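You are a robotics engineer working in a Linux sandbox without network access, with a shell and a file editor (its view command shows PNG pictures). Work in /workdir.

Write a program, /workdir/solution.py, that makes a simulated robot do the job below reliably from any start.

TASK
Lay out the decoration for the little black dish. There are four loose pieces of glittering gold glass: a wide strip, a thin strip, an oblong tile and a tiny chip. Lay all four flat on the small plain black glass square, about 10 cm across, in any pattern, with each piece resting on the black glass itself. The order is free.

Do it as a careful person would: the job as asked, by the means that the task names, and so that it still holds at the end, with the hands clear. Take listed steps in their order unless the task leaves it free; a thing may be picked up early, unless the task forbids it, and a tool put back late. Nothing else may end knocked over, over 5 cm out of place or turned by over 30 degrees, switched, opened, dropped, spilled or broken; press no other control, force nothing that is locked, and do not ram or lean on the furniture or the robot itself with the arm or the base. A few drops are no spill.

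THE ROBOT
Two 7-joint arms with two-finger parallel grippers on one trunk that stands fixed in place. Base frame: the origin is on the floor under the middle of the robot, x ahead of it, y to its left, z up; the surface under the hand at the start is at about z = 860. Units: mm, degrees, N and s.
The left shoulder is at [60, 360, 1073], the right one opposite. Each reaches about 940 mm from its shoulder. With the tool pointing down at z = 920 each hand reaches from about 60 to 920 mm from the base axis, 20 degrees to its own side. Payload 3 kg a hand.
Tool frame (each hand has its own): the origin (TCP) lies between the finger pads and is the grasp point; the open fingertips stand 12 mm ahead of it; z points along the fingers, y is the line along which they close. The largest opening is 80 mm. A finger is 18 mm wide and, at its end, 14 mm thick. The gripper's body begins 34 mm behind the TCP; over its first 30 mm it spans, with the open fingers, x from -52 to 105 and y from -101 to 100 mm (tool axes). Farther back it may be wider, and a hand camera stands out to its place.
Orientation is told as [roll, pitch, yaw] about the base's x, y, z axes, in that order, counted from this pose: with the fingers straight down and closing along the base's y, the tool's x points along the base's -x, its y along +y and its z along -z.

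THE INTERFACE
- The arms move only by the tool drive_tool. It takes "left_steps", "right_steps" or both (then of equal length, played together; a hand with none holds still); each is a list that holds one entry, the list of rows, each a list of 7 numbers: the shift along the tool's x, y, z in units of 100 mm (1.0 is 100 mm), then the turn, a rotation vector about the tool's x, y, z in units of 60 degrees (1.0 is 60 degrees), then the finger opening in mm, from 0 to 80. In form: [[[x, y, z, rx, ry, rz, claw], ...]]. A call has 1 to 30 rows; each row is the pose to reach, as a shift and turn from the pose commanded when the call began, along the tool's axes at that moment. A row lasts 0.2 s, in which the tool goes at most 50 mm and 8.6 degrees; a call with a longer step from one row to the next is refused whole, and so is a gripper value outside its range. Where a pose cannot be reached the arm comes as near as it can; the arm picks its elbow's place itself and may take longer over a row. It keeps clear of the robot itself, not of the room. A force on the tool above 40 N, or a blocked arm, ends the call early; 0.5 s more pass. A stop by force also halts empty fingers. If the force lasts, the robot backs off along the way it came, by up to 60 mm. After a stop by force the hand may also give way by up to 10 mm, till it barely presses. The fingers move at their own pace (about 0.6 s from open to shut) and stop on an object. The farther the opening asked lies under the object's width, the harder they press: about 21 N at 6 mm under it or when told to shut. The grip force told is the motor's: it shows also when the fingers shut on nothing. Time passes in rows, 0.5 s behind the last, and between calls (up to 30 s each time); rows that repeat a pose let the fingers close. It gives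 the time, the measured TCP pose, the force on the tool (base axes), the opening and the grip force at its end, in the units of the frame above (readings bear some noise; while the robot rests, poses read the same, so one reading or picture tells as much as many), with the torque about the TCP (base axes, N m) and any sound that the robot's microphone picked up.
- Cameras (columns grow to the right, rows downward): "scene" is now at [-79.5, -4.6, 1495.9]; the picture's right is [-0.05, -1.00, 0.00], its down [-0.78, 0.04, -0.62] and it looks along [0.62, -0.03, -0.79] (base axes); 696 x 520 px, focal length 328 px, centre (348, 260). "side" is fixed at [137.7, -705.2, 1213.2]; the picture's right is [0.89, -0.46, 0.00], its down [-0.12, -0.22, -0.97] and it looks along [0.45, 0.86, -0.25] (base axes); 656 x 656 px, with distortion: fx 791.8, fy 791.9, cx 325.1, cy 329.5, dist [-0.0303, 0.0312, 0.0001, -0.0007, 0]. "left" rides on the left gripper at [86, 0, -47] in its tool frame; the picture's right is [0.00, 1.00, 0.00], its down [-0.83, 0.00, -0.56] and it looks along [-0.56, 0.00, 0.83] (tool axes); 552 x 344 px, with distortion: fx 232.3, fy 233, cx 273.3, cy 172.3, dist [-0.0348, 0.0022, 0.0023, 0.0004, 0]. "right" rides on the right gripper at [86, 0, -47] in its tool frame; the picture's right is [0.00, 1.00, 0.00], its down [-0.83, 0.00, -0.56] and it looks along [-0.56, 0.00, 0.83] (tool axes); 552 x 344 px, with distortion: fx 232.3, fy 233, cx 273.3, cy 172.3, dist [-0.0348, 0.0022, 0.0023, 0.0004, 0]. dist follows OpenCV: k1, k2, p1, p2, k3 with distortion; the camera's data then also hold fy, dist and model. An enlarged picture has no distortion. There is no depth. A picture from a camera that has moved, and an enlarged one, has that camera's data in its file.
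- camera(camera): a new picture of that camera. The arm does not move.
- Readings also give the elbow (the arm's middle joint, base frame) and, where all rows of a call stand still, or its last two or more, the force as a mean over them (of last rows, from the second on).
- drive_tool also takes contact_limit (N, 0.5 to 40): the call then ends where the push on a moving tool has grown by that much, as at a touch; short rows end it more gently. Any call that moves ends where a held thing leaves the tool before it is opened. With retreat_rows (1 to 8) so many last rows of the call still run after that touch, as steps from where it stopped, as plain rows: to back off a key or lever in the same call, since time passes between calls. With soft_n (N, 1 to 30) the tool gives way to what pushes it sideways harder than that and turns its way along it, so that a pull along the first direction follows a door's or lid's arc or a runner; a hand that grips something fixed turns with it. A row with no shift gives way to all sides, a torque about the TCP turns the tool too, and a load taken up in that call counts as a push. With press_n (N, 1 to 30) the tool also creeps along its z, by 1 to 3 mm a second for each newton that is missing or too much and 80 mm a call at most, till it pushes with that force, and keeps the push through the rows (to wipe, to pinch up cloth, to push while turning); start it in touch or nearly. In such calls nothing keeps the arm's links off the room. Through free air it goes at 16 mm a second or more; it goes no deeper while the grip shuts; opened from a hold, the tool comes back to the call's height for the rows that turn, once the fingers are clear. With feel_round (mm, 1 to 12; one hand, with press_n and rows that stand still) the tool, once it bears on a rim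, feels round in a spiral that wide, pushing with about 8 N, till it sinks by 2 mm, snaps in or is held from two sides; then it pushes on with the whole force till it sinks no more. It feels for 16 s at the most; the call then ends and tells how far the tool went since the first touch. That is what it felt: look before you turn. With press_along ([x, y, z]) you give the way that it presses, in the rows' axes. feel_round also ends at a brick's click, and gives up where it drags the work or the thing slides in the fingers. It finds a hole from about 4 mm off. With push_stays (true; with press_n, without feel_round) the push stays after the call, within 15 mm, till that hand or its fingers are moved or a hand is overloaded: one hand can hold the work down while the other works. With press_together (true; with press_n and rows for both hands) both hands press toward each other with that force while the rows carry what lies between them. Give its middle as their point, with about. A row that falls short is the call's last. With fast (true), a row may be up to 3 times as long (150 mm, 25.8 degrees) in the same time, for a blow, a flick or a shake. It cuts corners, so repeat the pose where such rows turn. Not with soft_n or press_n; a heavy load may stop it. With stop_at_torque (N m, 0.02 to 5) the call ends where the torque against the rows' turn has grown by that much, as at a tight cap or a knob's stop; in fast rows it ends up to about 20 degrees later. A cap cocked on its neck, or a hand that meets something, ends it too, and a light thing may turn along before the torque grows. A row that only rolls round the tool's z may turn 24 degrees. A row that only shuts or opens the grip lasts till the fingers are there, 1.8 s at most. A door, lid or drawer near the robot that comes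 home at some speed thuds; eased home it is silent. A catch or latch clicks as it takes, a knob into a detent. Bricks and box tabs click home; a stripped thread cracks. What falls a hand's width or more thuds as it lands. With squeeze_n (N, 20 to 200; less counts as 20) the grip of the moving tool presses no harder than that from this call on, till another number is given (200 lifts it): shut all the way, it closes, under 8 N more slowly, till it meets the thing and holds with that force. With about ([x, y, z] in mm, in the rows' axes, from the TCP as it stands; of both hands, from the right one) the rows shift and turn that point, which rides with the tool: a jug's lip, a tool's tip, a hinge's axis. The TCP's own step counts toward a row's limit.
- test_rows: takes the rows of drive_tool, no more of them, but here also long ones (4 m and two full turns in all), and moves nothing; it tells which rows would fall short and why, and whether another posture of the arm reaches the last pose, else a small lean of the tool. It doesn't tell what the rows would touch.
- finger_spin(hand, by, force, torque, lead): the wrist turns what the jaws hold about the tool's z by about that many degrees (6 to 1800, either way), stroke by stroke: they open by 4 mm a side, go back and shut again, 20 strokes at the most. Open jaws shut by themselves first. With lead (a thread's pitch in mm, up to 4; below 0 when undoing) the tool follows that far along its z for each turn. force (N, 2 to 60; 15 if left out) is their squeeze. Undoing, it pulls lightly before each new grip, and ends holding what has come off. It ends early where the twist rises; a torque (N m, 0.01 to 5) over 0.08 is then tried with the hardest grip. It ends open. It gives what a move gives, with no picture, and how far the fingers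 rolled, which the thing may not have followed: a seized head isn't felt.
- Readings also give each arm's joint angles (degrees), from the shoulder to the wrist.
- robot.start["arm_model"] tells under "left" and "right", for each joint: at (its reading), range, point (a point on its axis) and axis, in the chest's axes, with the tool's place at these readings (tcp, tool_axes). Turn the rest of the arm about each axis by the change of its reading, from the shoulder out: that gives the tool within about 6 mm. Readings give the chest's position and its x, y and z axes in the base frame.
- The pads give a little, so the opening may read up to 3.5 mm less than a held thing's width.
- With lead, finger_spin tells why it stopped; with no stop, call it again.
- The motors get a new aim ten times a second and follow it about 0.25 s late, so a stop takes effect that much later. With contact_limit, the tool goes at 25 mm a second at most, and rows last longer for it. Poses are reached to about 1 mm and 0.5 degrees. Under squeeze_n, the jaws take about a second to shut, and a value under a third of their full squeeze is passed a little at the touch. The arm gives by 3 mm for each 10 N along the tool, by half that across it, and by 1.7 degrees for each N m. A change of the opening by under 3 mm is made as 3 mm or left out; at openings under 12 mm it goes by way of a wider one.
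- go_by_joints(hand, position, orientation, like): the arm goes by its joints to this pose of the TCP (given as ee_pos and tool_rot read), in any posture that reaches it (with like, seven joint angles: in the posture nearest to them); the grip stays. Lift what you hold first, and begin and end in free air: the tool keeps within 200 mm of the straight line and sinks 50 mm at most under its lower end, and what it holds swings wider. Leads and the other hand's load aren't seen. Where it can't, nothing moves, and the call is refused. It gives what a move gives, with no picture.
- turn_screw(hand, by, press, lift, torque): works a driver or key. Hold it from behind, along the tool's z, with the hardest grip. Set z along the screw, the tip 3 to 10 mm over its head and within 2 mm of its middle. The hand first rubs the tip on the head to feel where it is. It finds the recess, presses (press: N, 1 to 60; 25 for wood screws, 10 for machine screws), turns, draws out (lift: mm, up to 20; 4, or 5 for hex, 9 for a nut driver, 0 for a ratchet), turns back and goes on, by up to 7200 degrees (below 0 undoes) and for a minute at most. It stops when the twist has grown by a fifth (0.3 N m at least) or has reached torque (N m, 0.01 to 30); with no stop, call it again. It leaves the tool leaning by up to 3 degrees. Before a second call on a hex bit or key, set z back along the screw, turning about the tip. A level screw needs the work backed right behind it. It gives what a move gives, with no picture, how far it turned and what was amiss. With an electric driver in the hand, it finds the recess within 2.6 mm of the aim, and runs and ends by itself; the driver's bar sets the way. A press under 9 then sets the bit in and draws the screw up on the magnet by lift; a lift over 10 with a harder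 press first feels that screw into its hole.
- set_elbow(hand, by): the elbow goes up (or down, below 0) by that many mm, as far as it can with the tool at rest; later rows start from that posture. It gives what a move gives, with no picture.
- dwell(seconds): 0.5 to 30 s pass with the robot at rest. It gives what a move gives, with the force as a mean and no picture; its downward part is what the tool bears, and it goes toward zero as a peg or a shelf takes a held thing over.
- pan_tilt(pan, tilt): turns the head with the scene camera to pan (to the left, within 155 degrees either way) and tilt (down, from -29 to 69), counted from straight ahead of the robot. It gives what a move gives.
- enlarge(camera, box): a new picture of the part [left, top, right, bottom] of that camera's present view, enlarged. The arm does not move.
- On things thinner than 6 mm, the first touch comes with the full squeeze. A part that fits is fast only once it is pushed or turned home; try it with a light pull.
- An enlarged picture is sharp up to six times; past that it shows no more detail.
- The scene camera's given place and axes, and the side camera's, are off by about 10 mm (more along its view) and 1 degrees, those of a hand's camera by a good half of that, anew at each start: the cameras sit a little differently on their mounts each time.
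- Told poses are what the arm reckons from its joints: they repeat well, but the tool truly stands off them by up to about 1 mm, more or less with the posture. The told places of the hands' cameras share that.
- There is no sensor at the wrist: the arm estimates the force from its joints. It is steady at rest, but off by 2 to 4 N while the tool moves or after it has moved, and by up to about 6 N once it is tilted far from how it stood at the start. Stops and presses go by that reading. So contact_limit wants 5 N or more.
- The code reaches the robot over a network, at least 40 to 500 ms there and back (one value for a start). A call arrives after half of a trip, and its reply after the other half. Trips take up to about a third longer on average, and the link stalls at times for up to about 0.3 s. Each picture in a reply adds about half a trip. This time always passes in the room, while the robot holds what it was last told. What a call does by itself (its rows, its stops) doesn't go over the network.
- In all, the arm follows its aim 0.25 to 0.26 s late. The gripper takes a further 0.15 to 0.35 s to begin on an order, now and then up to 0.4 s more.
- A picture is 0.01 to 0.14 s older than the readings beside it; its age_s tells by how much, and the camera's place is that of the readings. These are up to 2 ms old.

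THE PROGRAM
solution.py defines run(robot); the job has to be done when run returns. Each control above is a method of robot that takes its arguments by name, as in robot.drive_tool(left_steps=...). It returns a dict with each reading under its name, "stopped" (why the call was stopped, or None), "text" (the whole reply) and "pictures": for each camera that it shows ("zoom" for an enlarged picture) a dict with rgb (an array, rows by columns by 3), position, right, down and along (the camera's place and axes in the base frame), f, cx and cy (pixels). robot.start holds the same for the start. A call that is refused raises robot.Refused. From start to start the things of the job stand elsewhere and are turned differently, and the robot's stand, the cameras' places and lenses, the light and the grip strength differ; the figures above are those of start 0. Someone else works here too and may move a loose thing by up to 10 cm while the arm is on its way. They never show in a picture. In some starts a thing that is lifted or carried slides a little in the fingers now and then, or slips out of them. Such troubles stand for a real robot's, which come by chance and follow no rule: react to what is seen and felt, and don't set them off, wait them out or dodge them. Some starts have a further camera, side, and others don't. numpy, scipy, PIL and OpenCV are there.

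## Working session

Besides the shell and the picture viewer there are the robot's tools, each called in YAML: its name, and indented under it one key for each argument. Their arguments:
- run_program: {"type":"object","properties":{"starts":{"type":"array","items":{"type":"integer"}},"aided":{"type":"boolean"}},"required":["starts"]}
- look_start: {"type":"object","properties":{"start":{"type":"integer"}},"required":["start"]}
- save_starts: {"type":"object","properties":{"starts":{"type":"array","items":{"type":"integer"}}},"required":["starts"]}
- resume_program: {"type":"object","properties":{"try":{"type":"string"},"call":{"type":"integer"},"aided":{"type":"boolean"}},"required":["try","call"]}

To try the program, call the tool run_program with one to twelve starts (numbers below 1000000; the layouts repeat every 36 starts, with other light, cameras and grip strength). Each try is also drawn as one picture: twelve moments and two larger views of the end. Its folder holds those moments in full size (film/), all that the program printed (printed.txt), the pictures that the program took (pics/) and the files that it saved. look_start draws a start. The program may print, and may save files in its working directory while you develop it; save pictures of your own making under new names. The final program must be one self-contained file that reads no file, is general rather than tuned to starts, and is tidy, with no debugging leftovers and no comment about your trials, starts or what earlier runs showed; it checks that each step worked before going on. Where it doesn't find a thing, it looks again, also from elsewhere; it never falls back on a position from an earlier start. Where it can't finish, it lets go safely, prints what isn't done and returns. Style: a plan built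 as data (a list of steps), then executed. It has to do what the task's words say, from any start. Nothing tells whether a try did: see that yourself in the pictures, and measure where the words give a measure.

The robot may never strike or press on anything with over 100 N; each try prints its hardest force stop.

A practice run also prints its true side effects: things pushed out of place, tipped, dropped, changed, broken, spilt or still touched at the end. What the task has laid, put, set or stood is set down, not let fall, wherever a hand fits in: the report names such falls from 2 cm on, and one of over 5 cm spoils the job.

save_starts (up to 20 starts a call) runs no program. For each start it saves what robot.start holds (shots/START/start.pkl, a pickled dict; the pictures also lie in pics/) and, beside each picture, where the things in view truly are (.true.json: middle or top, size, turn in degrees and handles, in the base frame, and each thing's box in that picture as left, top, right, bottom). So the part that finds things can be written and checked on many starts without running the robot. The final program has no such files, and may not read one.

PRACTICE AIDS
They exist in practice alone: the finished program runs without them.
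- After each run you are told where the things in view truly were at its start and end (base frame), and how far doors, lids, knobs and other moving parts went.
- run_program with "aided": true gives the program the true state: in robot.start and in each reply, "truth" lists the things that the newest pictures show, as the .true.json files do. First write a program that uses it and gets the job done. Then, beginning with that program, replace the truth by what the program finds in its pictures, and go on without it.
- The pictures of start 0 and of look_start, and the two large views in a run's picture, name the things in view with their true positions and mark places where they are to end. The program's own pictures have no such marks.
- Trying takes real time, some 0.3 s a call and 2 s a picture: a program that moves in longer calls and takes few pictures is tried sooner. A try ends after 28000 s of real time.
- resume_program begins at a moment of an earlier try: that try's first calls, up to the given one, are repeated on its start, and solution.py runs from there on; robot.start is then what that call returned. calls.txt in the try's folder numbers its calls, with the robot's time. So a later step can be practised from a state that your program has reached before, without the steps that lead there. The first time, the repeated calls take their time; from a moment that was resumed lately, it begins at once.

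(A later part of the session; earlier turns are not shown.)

```bash
cd /workdir; grep -E "^    >|setback|done|pan_tilt|scene" runs/005_start9/printed.txt | cut -c1-190 | head -50; cat > dev/heldpics.py <<'E'
import sys,pickle; sys.path.insert(0,'dev')
from main import *
ims=[]
for r in sys.argv[2:]:
    for c in pickle.load(open(f'runs/{r}/log.pkl','rb'))['calls'][:12]:
        im=cv2.resize(c[2]['rgb'],(345,217)); cv2.putText(im,f'{r[4:]} {c[1]} exp {c[8]:.1f}',(3,14),0,.5,(255,0,0),1); ims.append(im)
while len(ims)%6: ims.append(ims[0]*0)
cv2.imwrite(sys.argv[1],np.vstack([np.hstack(ims[i:i+6]) for i in range(0,len(ims),6)])[:,:,::-1])
E
python3 dev/heldpics.py view/a.png 005_start0 005_start1 005_start9
```

```text
  3 pan_tilt {'pan': 0.0, 'tilt': 46.0}
  4 camera {'camera': 'scene'}
  5 pan_tilt {'pan': 0.0, 'tilt': 46.0}
  6 camera {'camera': 'scene'}
    > gold_spots ([664.43 -96.42], [758.88  26.31], [290.18 465.59])
    > gold_spots ([ 664.92 -100.57], [754.31  25.57])
    > measure_square R([454.5 -20. ],48.9)
    > measure_square R([458.1  -7.4],48.9)
    > measure_square R([454.2 -20.3],48.9)
    > measure_square R([465.8 -27.1],48.9)
    > solve_mount ([-4.03  8.79  4.73  0.03  0.17 -0.28], R([464.7 -16.1],49.2), 0.09)
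    > find_pieces {wide strip:R([675.7 -99.9],30.8)}
    > find_pieces {wide strip:R([ 675.7 -100.1],30.7)}
    > choose_grip G([ 675.7 -100.1],30.7,span 10.0,open 20.0)
    > find_pieces {wide strip:R([675.7 -99.7],30.7)}
    > triangulate (R([675.5 -99.9],30.7), 866.41)
    > choose_grip G([675.5 -99.9],30.7,span 10.0,open 20.0)
    > held_offset 0.00
    > choose_place G([487.4 -35.7],49.2,span 10.0,open 20.0)
    > held_offset 0.00
    > measure_square R([464.6 -16.1],49.2)
    > choose_place G([487.3 -35.7],49.2,span 10.0,open 20.0)
    > measure_square R([464.7 -16.2],49.2)
    > find_pieces {wide strip:R([487.3 -35.6],49.7)}
done: lay the wide strip
  43 pan_tilt {'pan': 0.0, 'tilt': 46.0}
  44 camera {'camera': 'scene'}
    > gold_spots ([759.12  26.71], [483.02 -32.76], [290.16 466.66])
    > gold_spots ([768.48  24.07])
    > measure_square R([465.1 -18.6],50.2)
    > measure_square R([463.1 -18.3],47.9)
    > measure_square R([468.4 -18. ],49.6)
    > measure_square R([465.7 -15.6],50.1)
    > solve_mount ([ 2.31 -0.4  -8.82 -0.19 -0.21  0.1 ], R([465.1 -16.7],48.9), 0.13)
    > find_pieces {wide strip:R([775.3  14.9],45.0), oblong tile:R([763.2  37.1],58.1), tiny chip:R([762.7  17. ],171.0)}
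    > gold_spots ([487.53 -37.01])
    > gold_spots ([221.42 297.12], [247.96 591.5 ])
setback (lay the thin strip): the right hand did not get to [ 222.  300. 1000.]: out of reach
  66 pan_tilt {'pan': 10.0, 'tilt': 46.0}
  67 camera {'camera': 'scene'}
    > gold_spots ([754.07  29.04], [480.36 -29.81], [287.5  482.25], [287.06 469.94])
    > gold_spots ([770.02  25.42])
    > find_pieces {oblong tile:R([763.4  37.6],58.0), thin strip:R([776.3  15.9],44.9), tiny chip:R([763.6  16.7],168.0)}
    > find_pieces {oblong tile:R([763.2  37.3],57.9), thin strip:R([776.   15.4],45.0), tiny chip:R([763.6  16.5],171.0)}
    > choose_grip G([756.6  -4. ],45.0,span 5.0,open 15.0)
    > find_pieces {thin strip:R([776.8  17.1],44.9), tiny chip:R([763.2  18.4],168.0)}
    > triangulate (R([775.1  15.4],44.9), 867.94)
    > choose_grip G([755.6  -4. ],44.9,span 5.0,open 15.0)
    > held_offset 29.50
    > choose_place G([460.4  26.5],-131.1,span 5.0,open 15.0)
```

View /workdir/view/a.png

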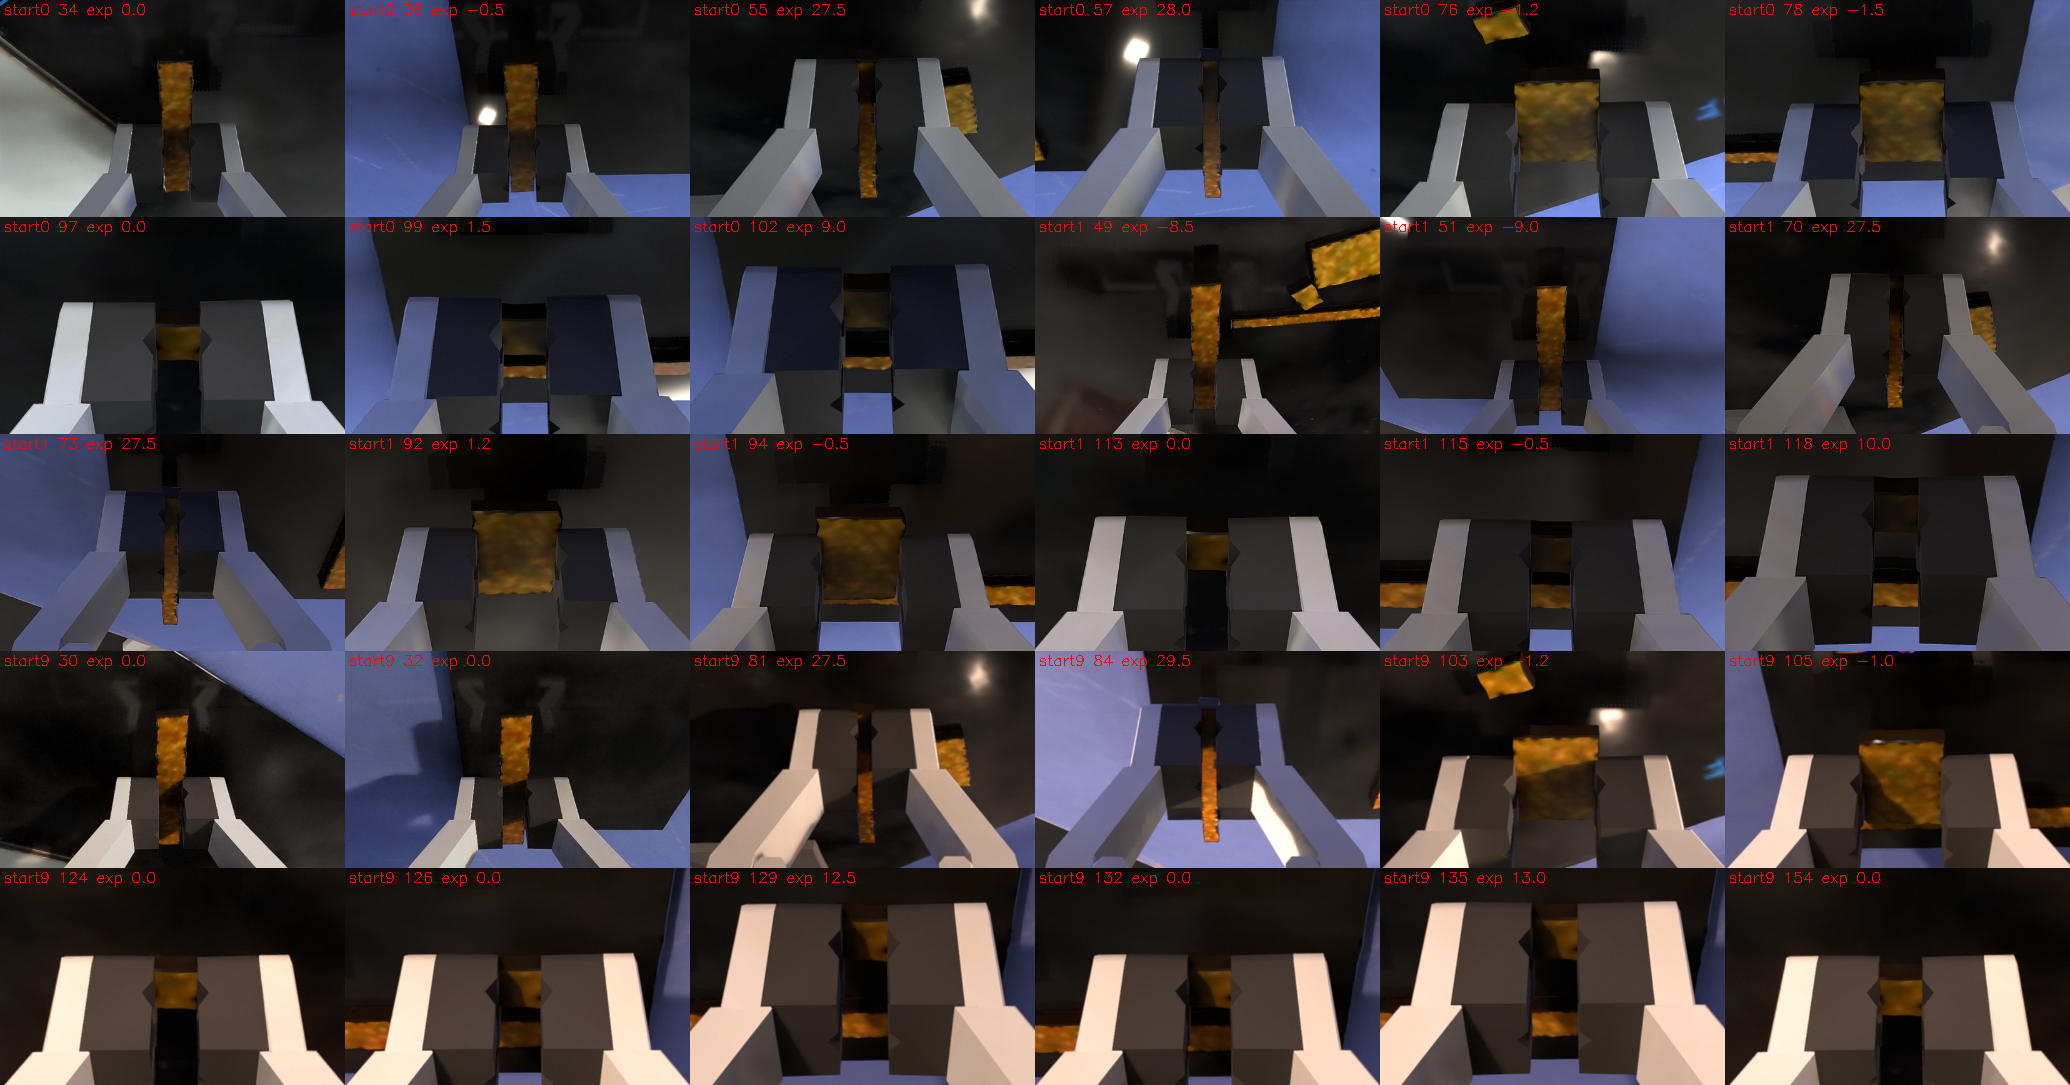

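```bash
cd /workdir && ls && wc -l dev/main.py dev/recorder.py && sed -n 1,420p dev/main.py
```

```text
dev
pics
runs
shots
solution.py
start0
tools_mont.py
tools_sum.py
view
 1014 dev/main.py
   45 dev/recorder.py
 1059 total
"""Lays the four pieces of gold glass flat on the small black glass square.

Pictures are redrawn as charts (views straight down on a level plane), in which
the square and the pieces are found by colour and size. Each piece is pinched by
its edges with the fingertips on the surface that it lies on, carried low, set
down by touch and then checked in a new picture.

Lengths are in mm and angles in degrees; places are in the base frame.
"""
from dataclasses import dataclass, replace
from itertools import chain, product

import cv2
import numpy as np
from scipy.optimize import least_squares
from scipy.spatial.transform import Rotation

# The bench and the glass.
BENCH = 860.0
GLASS = 3.0
SQUARE_SIDE = 100.0
SQUARE_TOP = BENCH + GLASS
PIECE_TOP = SQUARE_TOP + GLASS
AREA_CENTRE, AREA_HALF = np.array([560.0, 0.0]), np.array([350.0, 500.0])

# The robot. Heights are those of the TCP.
TIP = 12.0
FINGER_WIDTH, FINGER_THICKNESS, WIDEST_OPENING = 18.0, 14.0, 80.0
TOOL_DOWN = np.diag([-1.0, 1.0, -1.0])
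SHOULDERS = {"left": (60.0, 360.0), "right": (60.0, -360.0)}
PARKING = {"left": (350.0, 580.0), "right": (350.0, -580.0)}
PARK_Z, SEARCH_Z, LOOK_Z, HOVER_Z = 1130.0, 1060.0, 1000.0, 910.0
CARRY_Z = SQUARE_TOP + TIP + 12.0
EASY_REACH, LOOK_REACH, FULL_REACH = (380.0, 720.0), 760.0, 800.0

# Views of the square from a hand: the wrist's turn, the camera's lag behind it, the height.
CALIBRATION_VIEWS = [(0, 85, LOOK_Z), (-75, 80, 945), (0, 70, 915), (75, 80, 945)]
INSPECTION_VIEWS = [(0, 75, 970), (60, 100, 945), (-60, 100, 945)]
SEARCH_GRID = [np.array(place, float) for place in product((600, 400, 780), (0, -200, 200, -400, 400))]
TRIES_PER_TASK, ROUNDS = 4, 3


@dataclass(frozen=True)
class Piece:
    name: str
    length: float
    width: float
    slot: tuple  # its place in the pattern: two offsets and an angle on the square


PIECES = [
    Piece("wide strip", 70.0, 10.0, (0.0, -30.0, 0.0)),
    Piece("thin strip", 71.0, 5.0, (0.0, 32.0, 0.0)),
    Piece("oblong tile", 28.0, 18.0, (-21.0, 2.0, 90.0)),
    Piece("tiny chip", 10.0, 8.0, (23.0, 2.0, 90.0)),
]


class Setback(Exception):
    """A step did not work out; the task that it belongs to may be tried anew."""


# ------------------------------------------------------------------ geometry

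def heading(angle):
    return np.array([np.cos(np.radians(angle)), np.sin(np.radians(angle))])


def wrap(angle, period=360.0):
    return (angle + period / 2) % period - period / 2


def distance(a, b):
    return float(np.linalg.norm(np.subtract(a, b)))


def at_height(points, z):
    points = np.asarray(points, float)
    return np.concatenate([points, np.full(points.shape[:-1] + (1,), z)], axis=-1)


def grid(first, second):
    return np.stack(np.meshgrid(first, second), axis=-1)


def shortfall(value, wanted):
    return max(0.0, wanted - value)


@dataclass(frozen=True)
class Rect:
    """A level rectangle; its length lies along its angle."""
    centre: np.ndarray
    angle: float
    length: float
    width: float

    @property
    def axes(self):
        return np.array([heading(self.angle), heading(self.angle + 90)])

    @property
    def half(self):
        return np.array([self.length, self.width]) / 2

    def world(self, local):
        return self.centre + np.asarray(local) @ self.axes

    def local(self, points):
        return (points - self.centre) @ self.axes.T

    def outside(self, points):
        """Distance of points from the outline, negative within it."""
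        excess = np.abs(self.local(points)) - self.half
        return np.linalg.norm(np.maximum(excess, 0), axis=-1) + np.minimum(excess.max(axis=-1), 0)

    def samples(self, step=1.5):
        spans = [np.linspace(-half, half, int(2 * half / step) + 2) for half in self.half]
        return self.world(grid(*spans).reshape(-1, 2))

    def grown(self, margin):
        return replace(self, length=self.length + 2 * margin, width=self.width + 2 * margin)

    def gap_to(self, other):
        return float(other.outside(self.samples()).min())

    def margin_in(self, other):
        return float(-other.outside(self.samples()).max())

    def moved_with(self, old, new):
        """Where this rectangle is once what it lies on has gone from old to new."""
        return replace(self, centre=new.world(old.local(self.centre)),
                       angle=self.angle + new.angle - old.angle)


@dataclass(frozen=True)
class Grip:
    """A pinch straight from above. The fingers close across the yaw."""
    centre: np.ndarray
    yaw: float
    span: float  # size of the piece between the pads
    depth: float  # size of the piece along the yaw
    opening: float

    def fingers(self):
        """The two patches of ground that the fingertips need."""
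        inner, outer = self.span / 2 + 1, self.opening / 2 + FINGER_THICKNESS
        reach = heading(self.yaw + 90) * (inner + outer) / 2
        return [Rect(self.centre + side * reach, self.yaw, FINGER_WIDTH, outer - inner)
                for side in (-1, 1)]

    def is_near(self, other):
        return distance(self.centre, other.centre) < 5 and abs(wrap(self.yaw - other.yaw, 180)) < 15


# -------------------------------------------------------------------- vision

def is_gold(rgb):
    red, green, blue = np.moveaxis(rgb, -1, 0)
    return (red - blue > 0.45 * red + 12) & (green > 0.4 * red) & (green < 1.15 * red)


def is_blue(rgb):
    return rgb[..., 2] > 1.2 * rgb[..., 0] + 10


def is_dark(rgb):
    return (rgb.max(axis=-1) < 90) & ~is_blue(rgb)


def is_pale(rgb):
    return (rgb.min(axis=-1) > 125) & ~is_blue(rgb)


class View:
    """A picture with its camera, corrected by the error of the camera's mount."""

    def __init__(self, picture, mount=np.zeros(6), hand=None):
        self.picture, self.hand = picture, hand
        told = np.column_stack([picture[axis] for axis in ("right", "down", "along")])
        self.position = picture["position"] + told @ mount[:3]
        self.axes = told @ Rotation.from_rotvec(mount[3:], degrees=True).as_matrix()
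        self.size = np.array(picture["rgb"].shape[1::-1])

    def remounted(self, mount):
        return View(self.picture, mount, self.hand)

    def pixels(self, points):
        picture = self.picture
        ahead = (points - self.position) @ self.axes
        depth = np.maximum(ahead[..., 2], 1.0)
        x, y = np.clip(ahead[..., 0] / depth, -3, 3), np.clip(ahead[..., 1] / depth, -3, 3)
        k1, k2, p1, p2, k3 = picture.get("dist", np.zeros(5))
        r2 = x * x + y * y
        radial = 1 + r2 * (k1 + r2 * (k2 + r2 * k3))
        u = x * radial + 2 * p1 * x * y + p2 * (r2 + 2 * x * x)
        v = y * radial + 2 * p2 * x * y + p1 * (r2 + 2 * y * y)
        return np.stack([picture["f"] * u + picture["cx"],
                         picture.get("fy", picture["f"]) * v + picture["cy"]], axis=-1)

    def box_around(self, points):
        """The part of the picture that shows these points, if any."""
        pixels = self.pixels(points)
        low = np.clip(np.floor(pixels.min(axis=0)), 0, self.size)
        high = np.clip(np.ceil(pixels.max(axis=0)), 0, self.size)
        return [int(v) for v in (*low, *high)] if (high - low).min() >= 20 else None

    def sample(self, points):
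        """Colours at a 2-D array of points, and whether the picture shows each."""
        pixels = (self.pixels(points) - 0.5).astype(np.float32)
        smooth = cv2.GaussianBlur(self.picture["rgb"].astype(np.float32), (0, 0), 0.6)
        shown = ((pixels >= 1) & (pixels <= self.size - 2)).all(axis=-1) & ~self.behind_fingers(points)
        return cv2.remap(smooth, pixels, None, cv2.INTER_LINEAR), shown

    def behind_fingers(self, points):
        hidden = np.zeros(points.shape[:-1], bool)
        if self.hand is None:
            return hidden
        tcp, axes, opening = self.hand
        eye, ray = (self.position - tcp) @ axes, (points - self.position) @ axes
        for x in (-FINGER_WIDTH / 2, 0, FINGER_WIDTH / 2):
            share = (x - eye[0]) / np.minimum(ray[..., 0], -1e-3)
            beside = np.abs(eye[1] + share * ray[..., 1]) - opening / 2
            ahead = eye[2] + share * ray[..., 2]
            thickness = FINGER_THICKNESS + 3 + 1.5 * np.maximum(-ahead, 0)
            hidden |= (share < 1) & (ahead < TIP + 2) & (beside > -1) & (beside < thickness)
        return hidden

    def slope_to(self, place, z):
        """How far a thing seen at this place truly lies off it, per mm that it is higher."""
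        return (self.position[:2] - place) / (self.position[2] - z)


class Chart:
    """What a view shows of a level plane, as seen straight from above."""

    def __init__(self, view, centre, half, z, step):
        self.step = step
        half = np.broadcast_to(half, 2)
        self.places = centre + grid(*(np.arange(-h, h + step / 2, step) for h in half))
        rgb, self.shown = view.sample(at_height(self.places, z))
        self.gold, self.blue, self.dark, self.pale = (
            test(rgb) & self.shown for test in (is_gold, is_blue, is_dark, is_pale))

    def read(self, layer, points):
        index = np.rint((points - self.places[0, 0]) / self.step).astype(int)
        column, row = np.clip(index, 0, np.array(layer.shape[::-1]) - 1).T
        return layer[row, column]

    def distance_to(self, mask):
        return self.step * cv2.distanceTransform((~mask).astype(np.uint8), cv2.DIST_L2, 5)

    def best_match(self, layer, length, width, rim, period):
        """The rectangle with most of the layer within it and least in a rim around it."""
        reach = np.hypot(length, width) / 2 + rim[1]
        cells = int(reach / self.step) + 1
        offsets = grid(*[np.arange(-cells, cells + 1) * self.step] * 2)
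        rows, columns = np.nonzero(layer > 0)
        window = np.s_[max(rows.min() - 5, 0):rows.max() + 6, max(columns.min() - 5, 0):columns.max() + 6]
        part, best = layer[window].astype(np.float32), (-np.inf, None)
        for angle in np.arange(0, period, 3.0):
            shape = Rect(np.zeros(2), angle, length, width)
            outside = shape.outside(offsets)
            within, around = np.clip(0.5 - outside / self.step, 0, 1), (outside > rim[0]) & (outside < rim[1])
            kernel = (within / within.sum() - around / around.sum()).astype(np.float32)
            _, score, _, (column, row) = cv2.minMaxLoc(
                cv2.filter2D(part, -1, kernel, borderType=cv2.BORDER_CONSTANT))
            if score > best[0]:
                best = (score, replace(shape, centre=self.places[window][row, column]))
        return best[1]


def find_pieces(chart):
    """The gold pieces that a chart shows whole. Large ones are taken out first, as they may touch."""
    gold, found = chart.gold.copy(), {}
    for piece in sorted(PIECES, key=lambda p: -p.length * p.width):
        if gold.sum() * chart.step ** 2 < 0.6 * piece.length * piece.width:
            continue
        rect = chart.best_match(gold, piece.length, piece.width, (0.5, 2.5), 180)
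        for _ in range(2):
            rect = centred_on(rect, chart.places[gold & (rect.outside(chart.places) < 1.2)])
        outside = rect.outside(chart.places)
        rim = (outside > 1) & (outside < 3)
        beyond_ends = rim & (np.abs(rect.local(chart.places)[..., 1]) < piece.width / 2)
        if gold[outside < -0.5].mean() > 0.78 and gold[rim].mean() < 0.2 and gold[beyond_ends].mean() < 0.35:
            gold &= outside > 1.0
            if chart.shown[outside < 0.5].mean() > 0.95:
                found[piece] = rect
    return found


def centred_on(rect, points):
    """The rectangle moved onto these points, and turned with them if it is oblong."""
    if len(points) < 10:
        return rect
    (xx, xy), (_, yy) = np.cov(points.T)
    oblong = rect.length > 1.4 * rect.width
    angle = np.degrees(np.arctan2(2 * xy, xx - yy)) / 2 if oblong else rect.angle
    return replace(rect, centre=points.mean(axis=0), angle=angle)


def gold_spots(chart):
    """Places of gold patches no larger than the pieces together, those on black glass first."""
    count, labels = cv2.connectedComponents(cv2.dilate(chart.gold.astype(np.uint8), np.ones((3, 3))))
    spots = []
    for label in range(1, count):
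        patch = labels == label
        points = chart.places[patch & chart.gold]
        if 12 < len(points) * chart.step ** 2 < 5000 and np.ptp(points, axis=0).max() < 170:
            around = cv2.dilate(patch.astype(np.uint8), np.ones((7, 7))).astype(bool) & ~patch
            spots.append((chart.dark[around].mean(), points.mean(axis=0)))
    return [place for _, place in sorted(spots, key=lambda spot: -spot[0])]


def match_square(chart):
    """A black patch of the square's size with the blue bench around it, roughly placed."""
    layer = (chart.dark | chart.gold).astype(float) - chart.blue
    if (layer > 0).sum() * chart.step ** 2 < 0.3 * SQUARE_SIDE ** 2:
        return None
    rect = chart.best_match(layer, SQUARE_SIDE, SQUARE_SIDE, (2.0, 10.0), 90)
    outside = rect.outside(chart.places)
    within, around = chart.shown & (outside < -3), chart.shown & (outside > 3) & (outside < 10)
    if within.sum() * chart.step ** 2 < 0.4 * SQUARE_SIDE ** 2 or not around.any():
        return None
    return rect if layer[within].mean() > 0.55 and layer[around].mean() < -0.3 else None


def edge_height(view, square, normal):
    """The outline is the glass's lower edge where the camera sees its side, else the upper."""
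    return BENCH if (view.position[:2] - square.centre) @ normal > square.length / 2 else SQUARE_TOP


def trace_edges(view, square):
    """For each side of the square, the rays (camera axes) to where black turns to blue."""
    across, edges = np.arange(-7, 7.01, 0.25), []
    for side in range(4):
        frame = replace(square, angle=square.angle + 90 * side)
        z = edge_height(view, square, frame.axes[0])
        local = grid(square.length / 2 + across, np.arange(-45, 46, 2.5))
        rgb, shown = view.sample(at_height(frame.world(local), z))
        level, blue = rgb[..., 2], is_blue(rgb)
        points = []
        for row in np.flatnonzero(shown.all(axis=1)):
            steps = np.flatnonzero(blue[row, 8:-8] & ~blue[row, 7:-9]) + 8
            if len(steps) == 0:
                continue
            near = slice(steps[0] - 8, steps[0] + 9)
            profile = level[row, near]
            if profile[-1] > 1.8 * profile[0] + 10 and blue[row, near][-1]:
                edge = np.interp((profile[0] + profile[-1]) / 2, np.maximum.accumulate(profile), across[near])
                points.append((square.length / 2 + edge, local[row, 0, 1]))
        rays = at_height(frame.world(np.reshape(points, (-1, 2))), z) - view.position
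        edges.append(rays @ view.axes)
    return edges


def edge_misses(view, edges, square):
    """How far each traced point lies off its side of the square."""
    misses = []
    for side, rays in enumerate(edges):
        normal, rays = heading(square.angle + 90 * side), rays @ view.axes.T
        reach = (edge_height(view, square, normal) - view.position[2]) / rays[:, 2:]
        misses.append((view.position[:2] + reach * rays[:, :2] - square.centre) @ normal - square.length / 2)
    return misses


def measure_square(view, near, search):
    """The square as a view shows it near a place, named by the sides that it had there."""
    rough = match_square(Chart(view, near.centre, SQUARE_SIDE * 0.8 + search, SQUARE_TOP, 2.0))
    if rough is None:
        return None
    square = replace(rough, angle=near.angle + wrap(rough.angle - near.angle, 90))
    for _ in range(2):
        edges = trace_edges(view, square)

        def misses(pose):
            return np.concatenate(edge_misses(view, edges, replace(square, centre=pose[:2], angle=pose[2])))

        if min(len(edges[0]) + len(edges[2]), len(edges[1]) + len(edges[3])) < 8:
            return None
        pose = least_squares(misses, [*square.centre, square.angle], loss="soft_l1", f_scale=0.3).x
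        square = replace(square, centre=pose[:2], angle=pose[2])
    return square


def solve_mount(sightings):
    """The error of a hand camera's mount that makes its sightings of the square agree."""
    traced = [(view, trace_edges(view, square)) for view, square in sightings]
    first = sightings[0][1]

    def unpack(values):
        return values[:6], replace(first, centre=values[6:8], angle=values[8], length=values[9], width=values[9])

    def misses(values):
        mount, square = unpack(values)
        return [np.concatenate(edge_misses(view.remounted(mount), edges, square)) for view, edges in traced]

    def residuals(values):
        prior = (values - start)[[0, 1, 2, 3, 4, 5, 9]] / [6, 6, 6, 0.7, 0.7, 0.7, 0.5]
        return np.concatenate(misses(values) + [prior])

    start = np.array([0, 0, 0, 0, 0, 0, *first.centre, first.angle, SQUARE_SIDE])
    values = least_squares(residuals, start, loss="soft_l1", f_scale=0.5).x
    mount, square = unpack(values)
    worst = max(np.median(np.abs(view_misses)) for view_misses in misses(values))
    return mount, replace(square, length=SQUARE_SIDE, width=SQUARE_SIDE), worst


def triangulate(first, second):
    """A piece and the height of its top from two sightings (view, rect at PIECE_TOP); None if it moved."""
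    (view_a, rect_a), (view_b, rect_b) = first, second
    slope = view_b.slope_to(rect_b.centre, PIECE_TOP)
    parallax = view_a.slope_to(rect_a.centre, PIECE_TOP) - slope
    apart = rect_b.centre - rect_a.centre
    rise = parallax @ apart / (parallax @ parallax + 0.02)
    if distance(apart, rise * parallax) > 2.5 or not -5 < rise < 8:
        return None
    return replace(rect_b, centre=rect_b.centre + rise * slope), PIECE_TOP + rise
```

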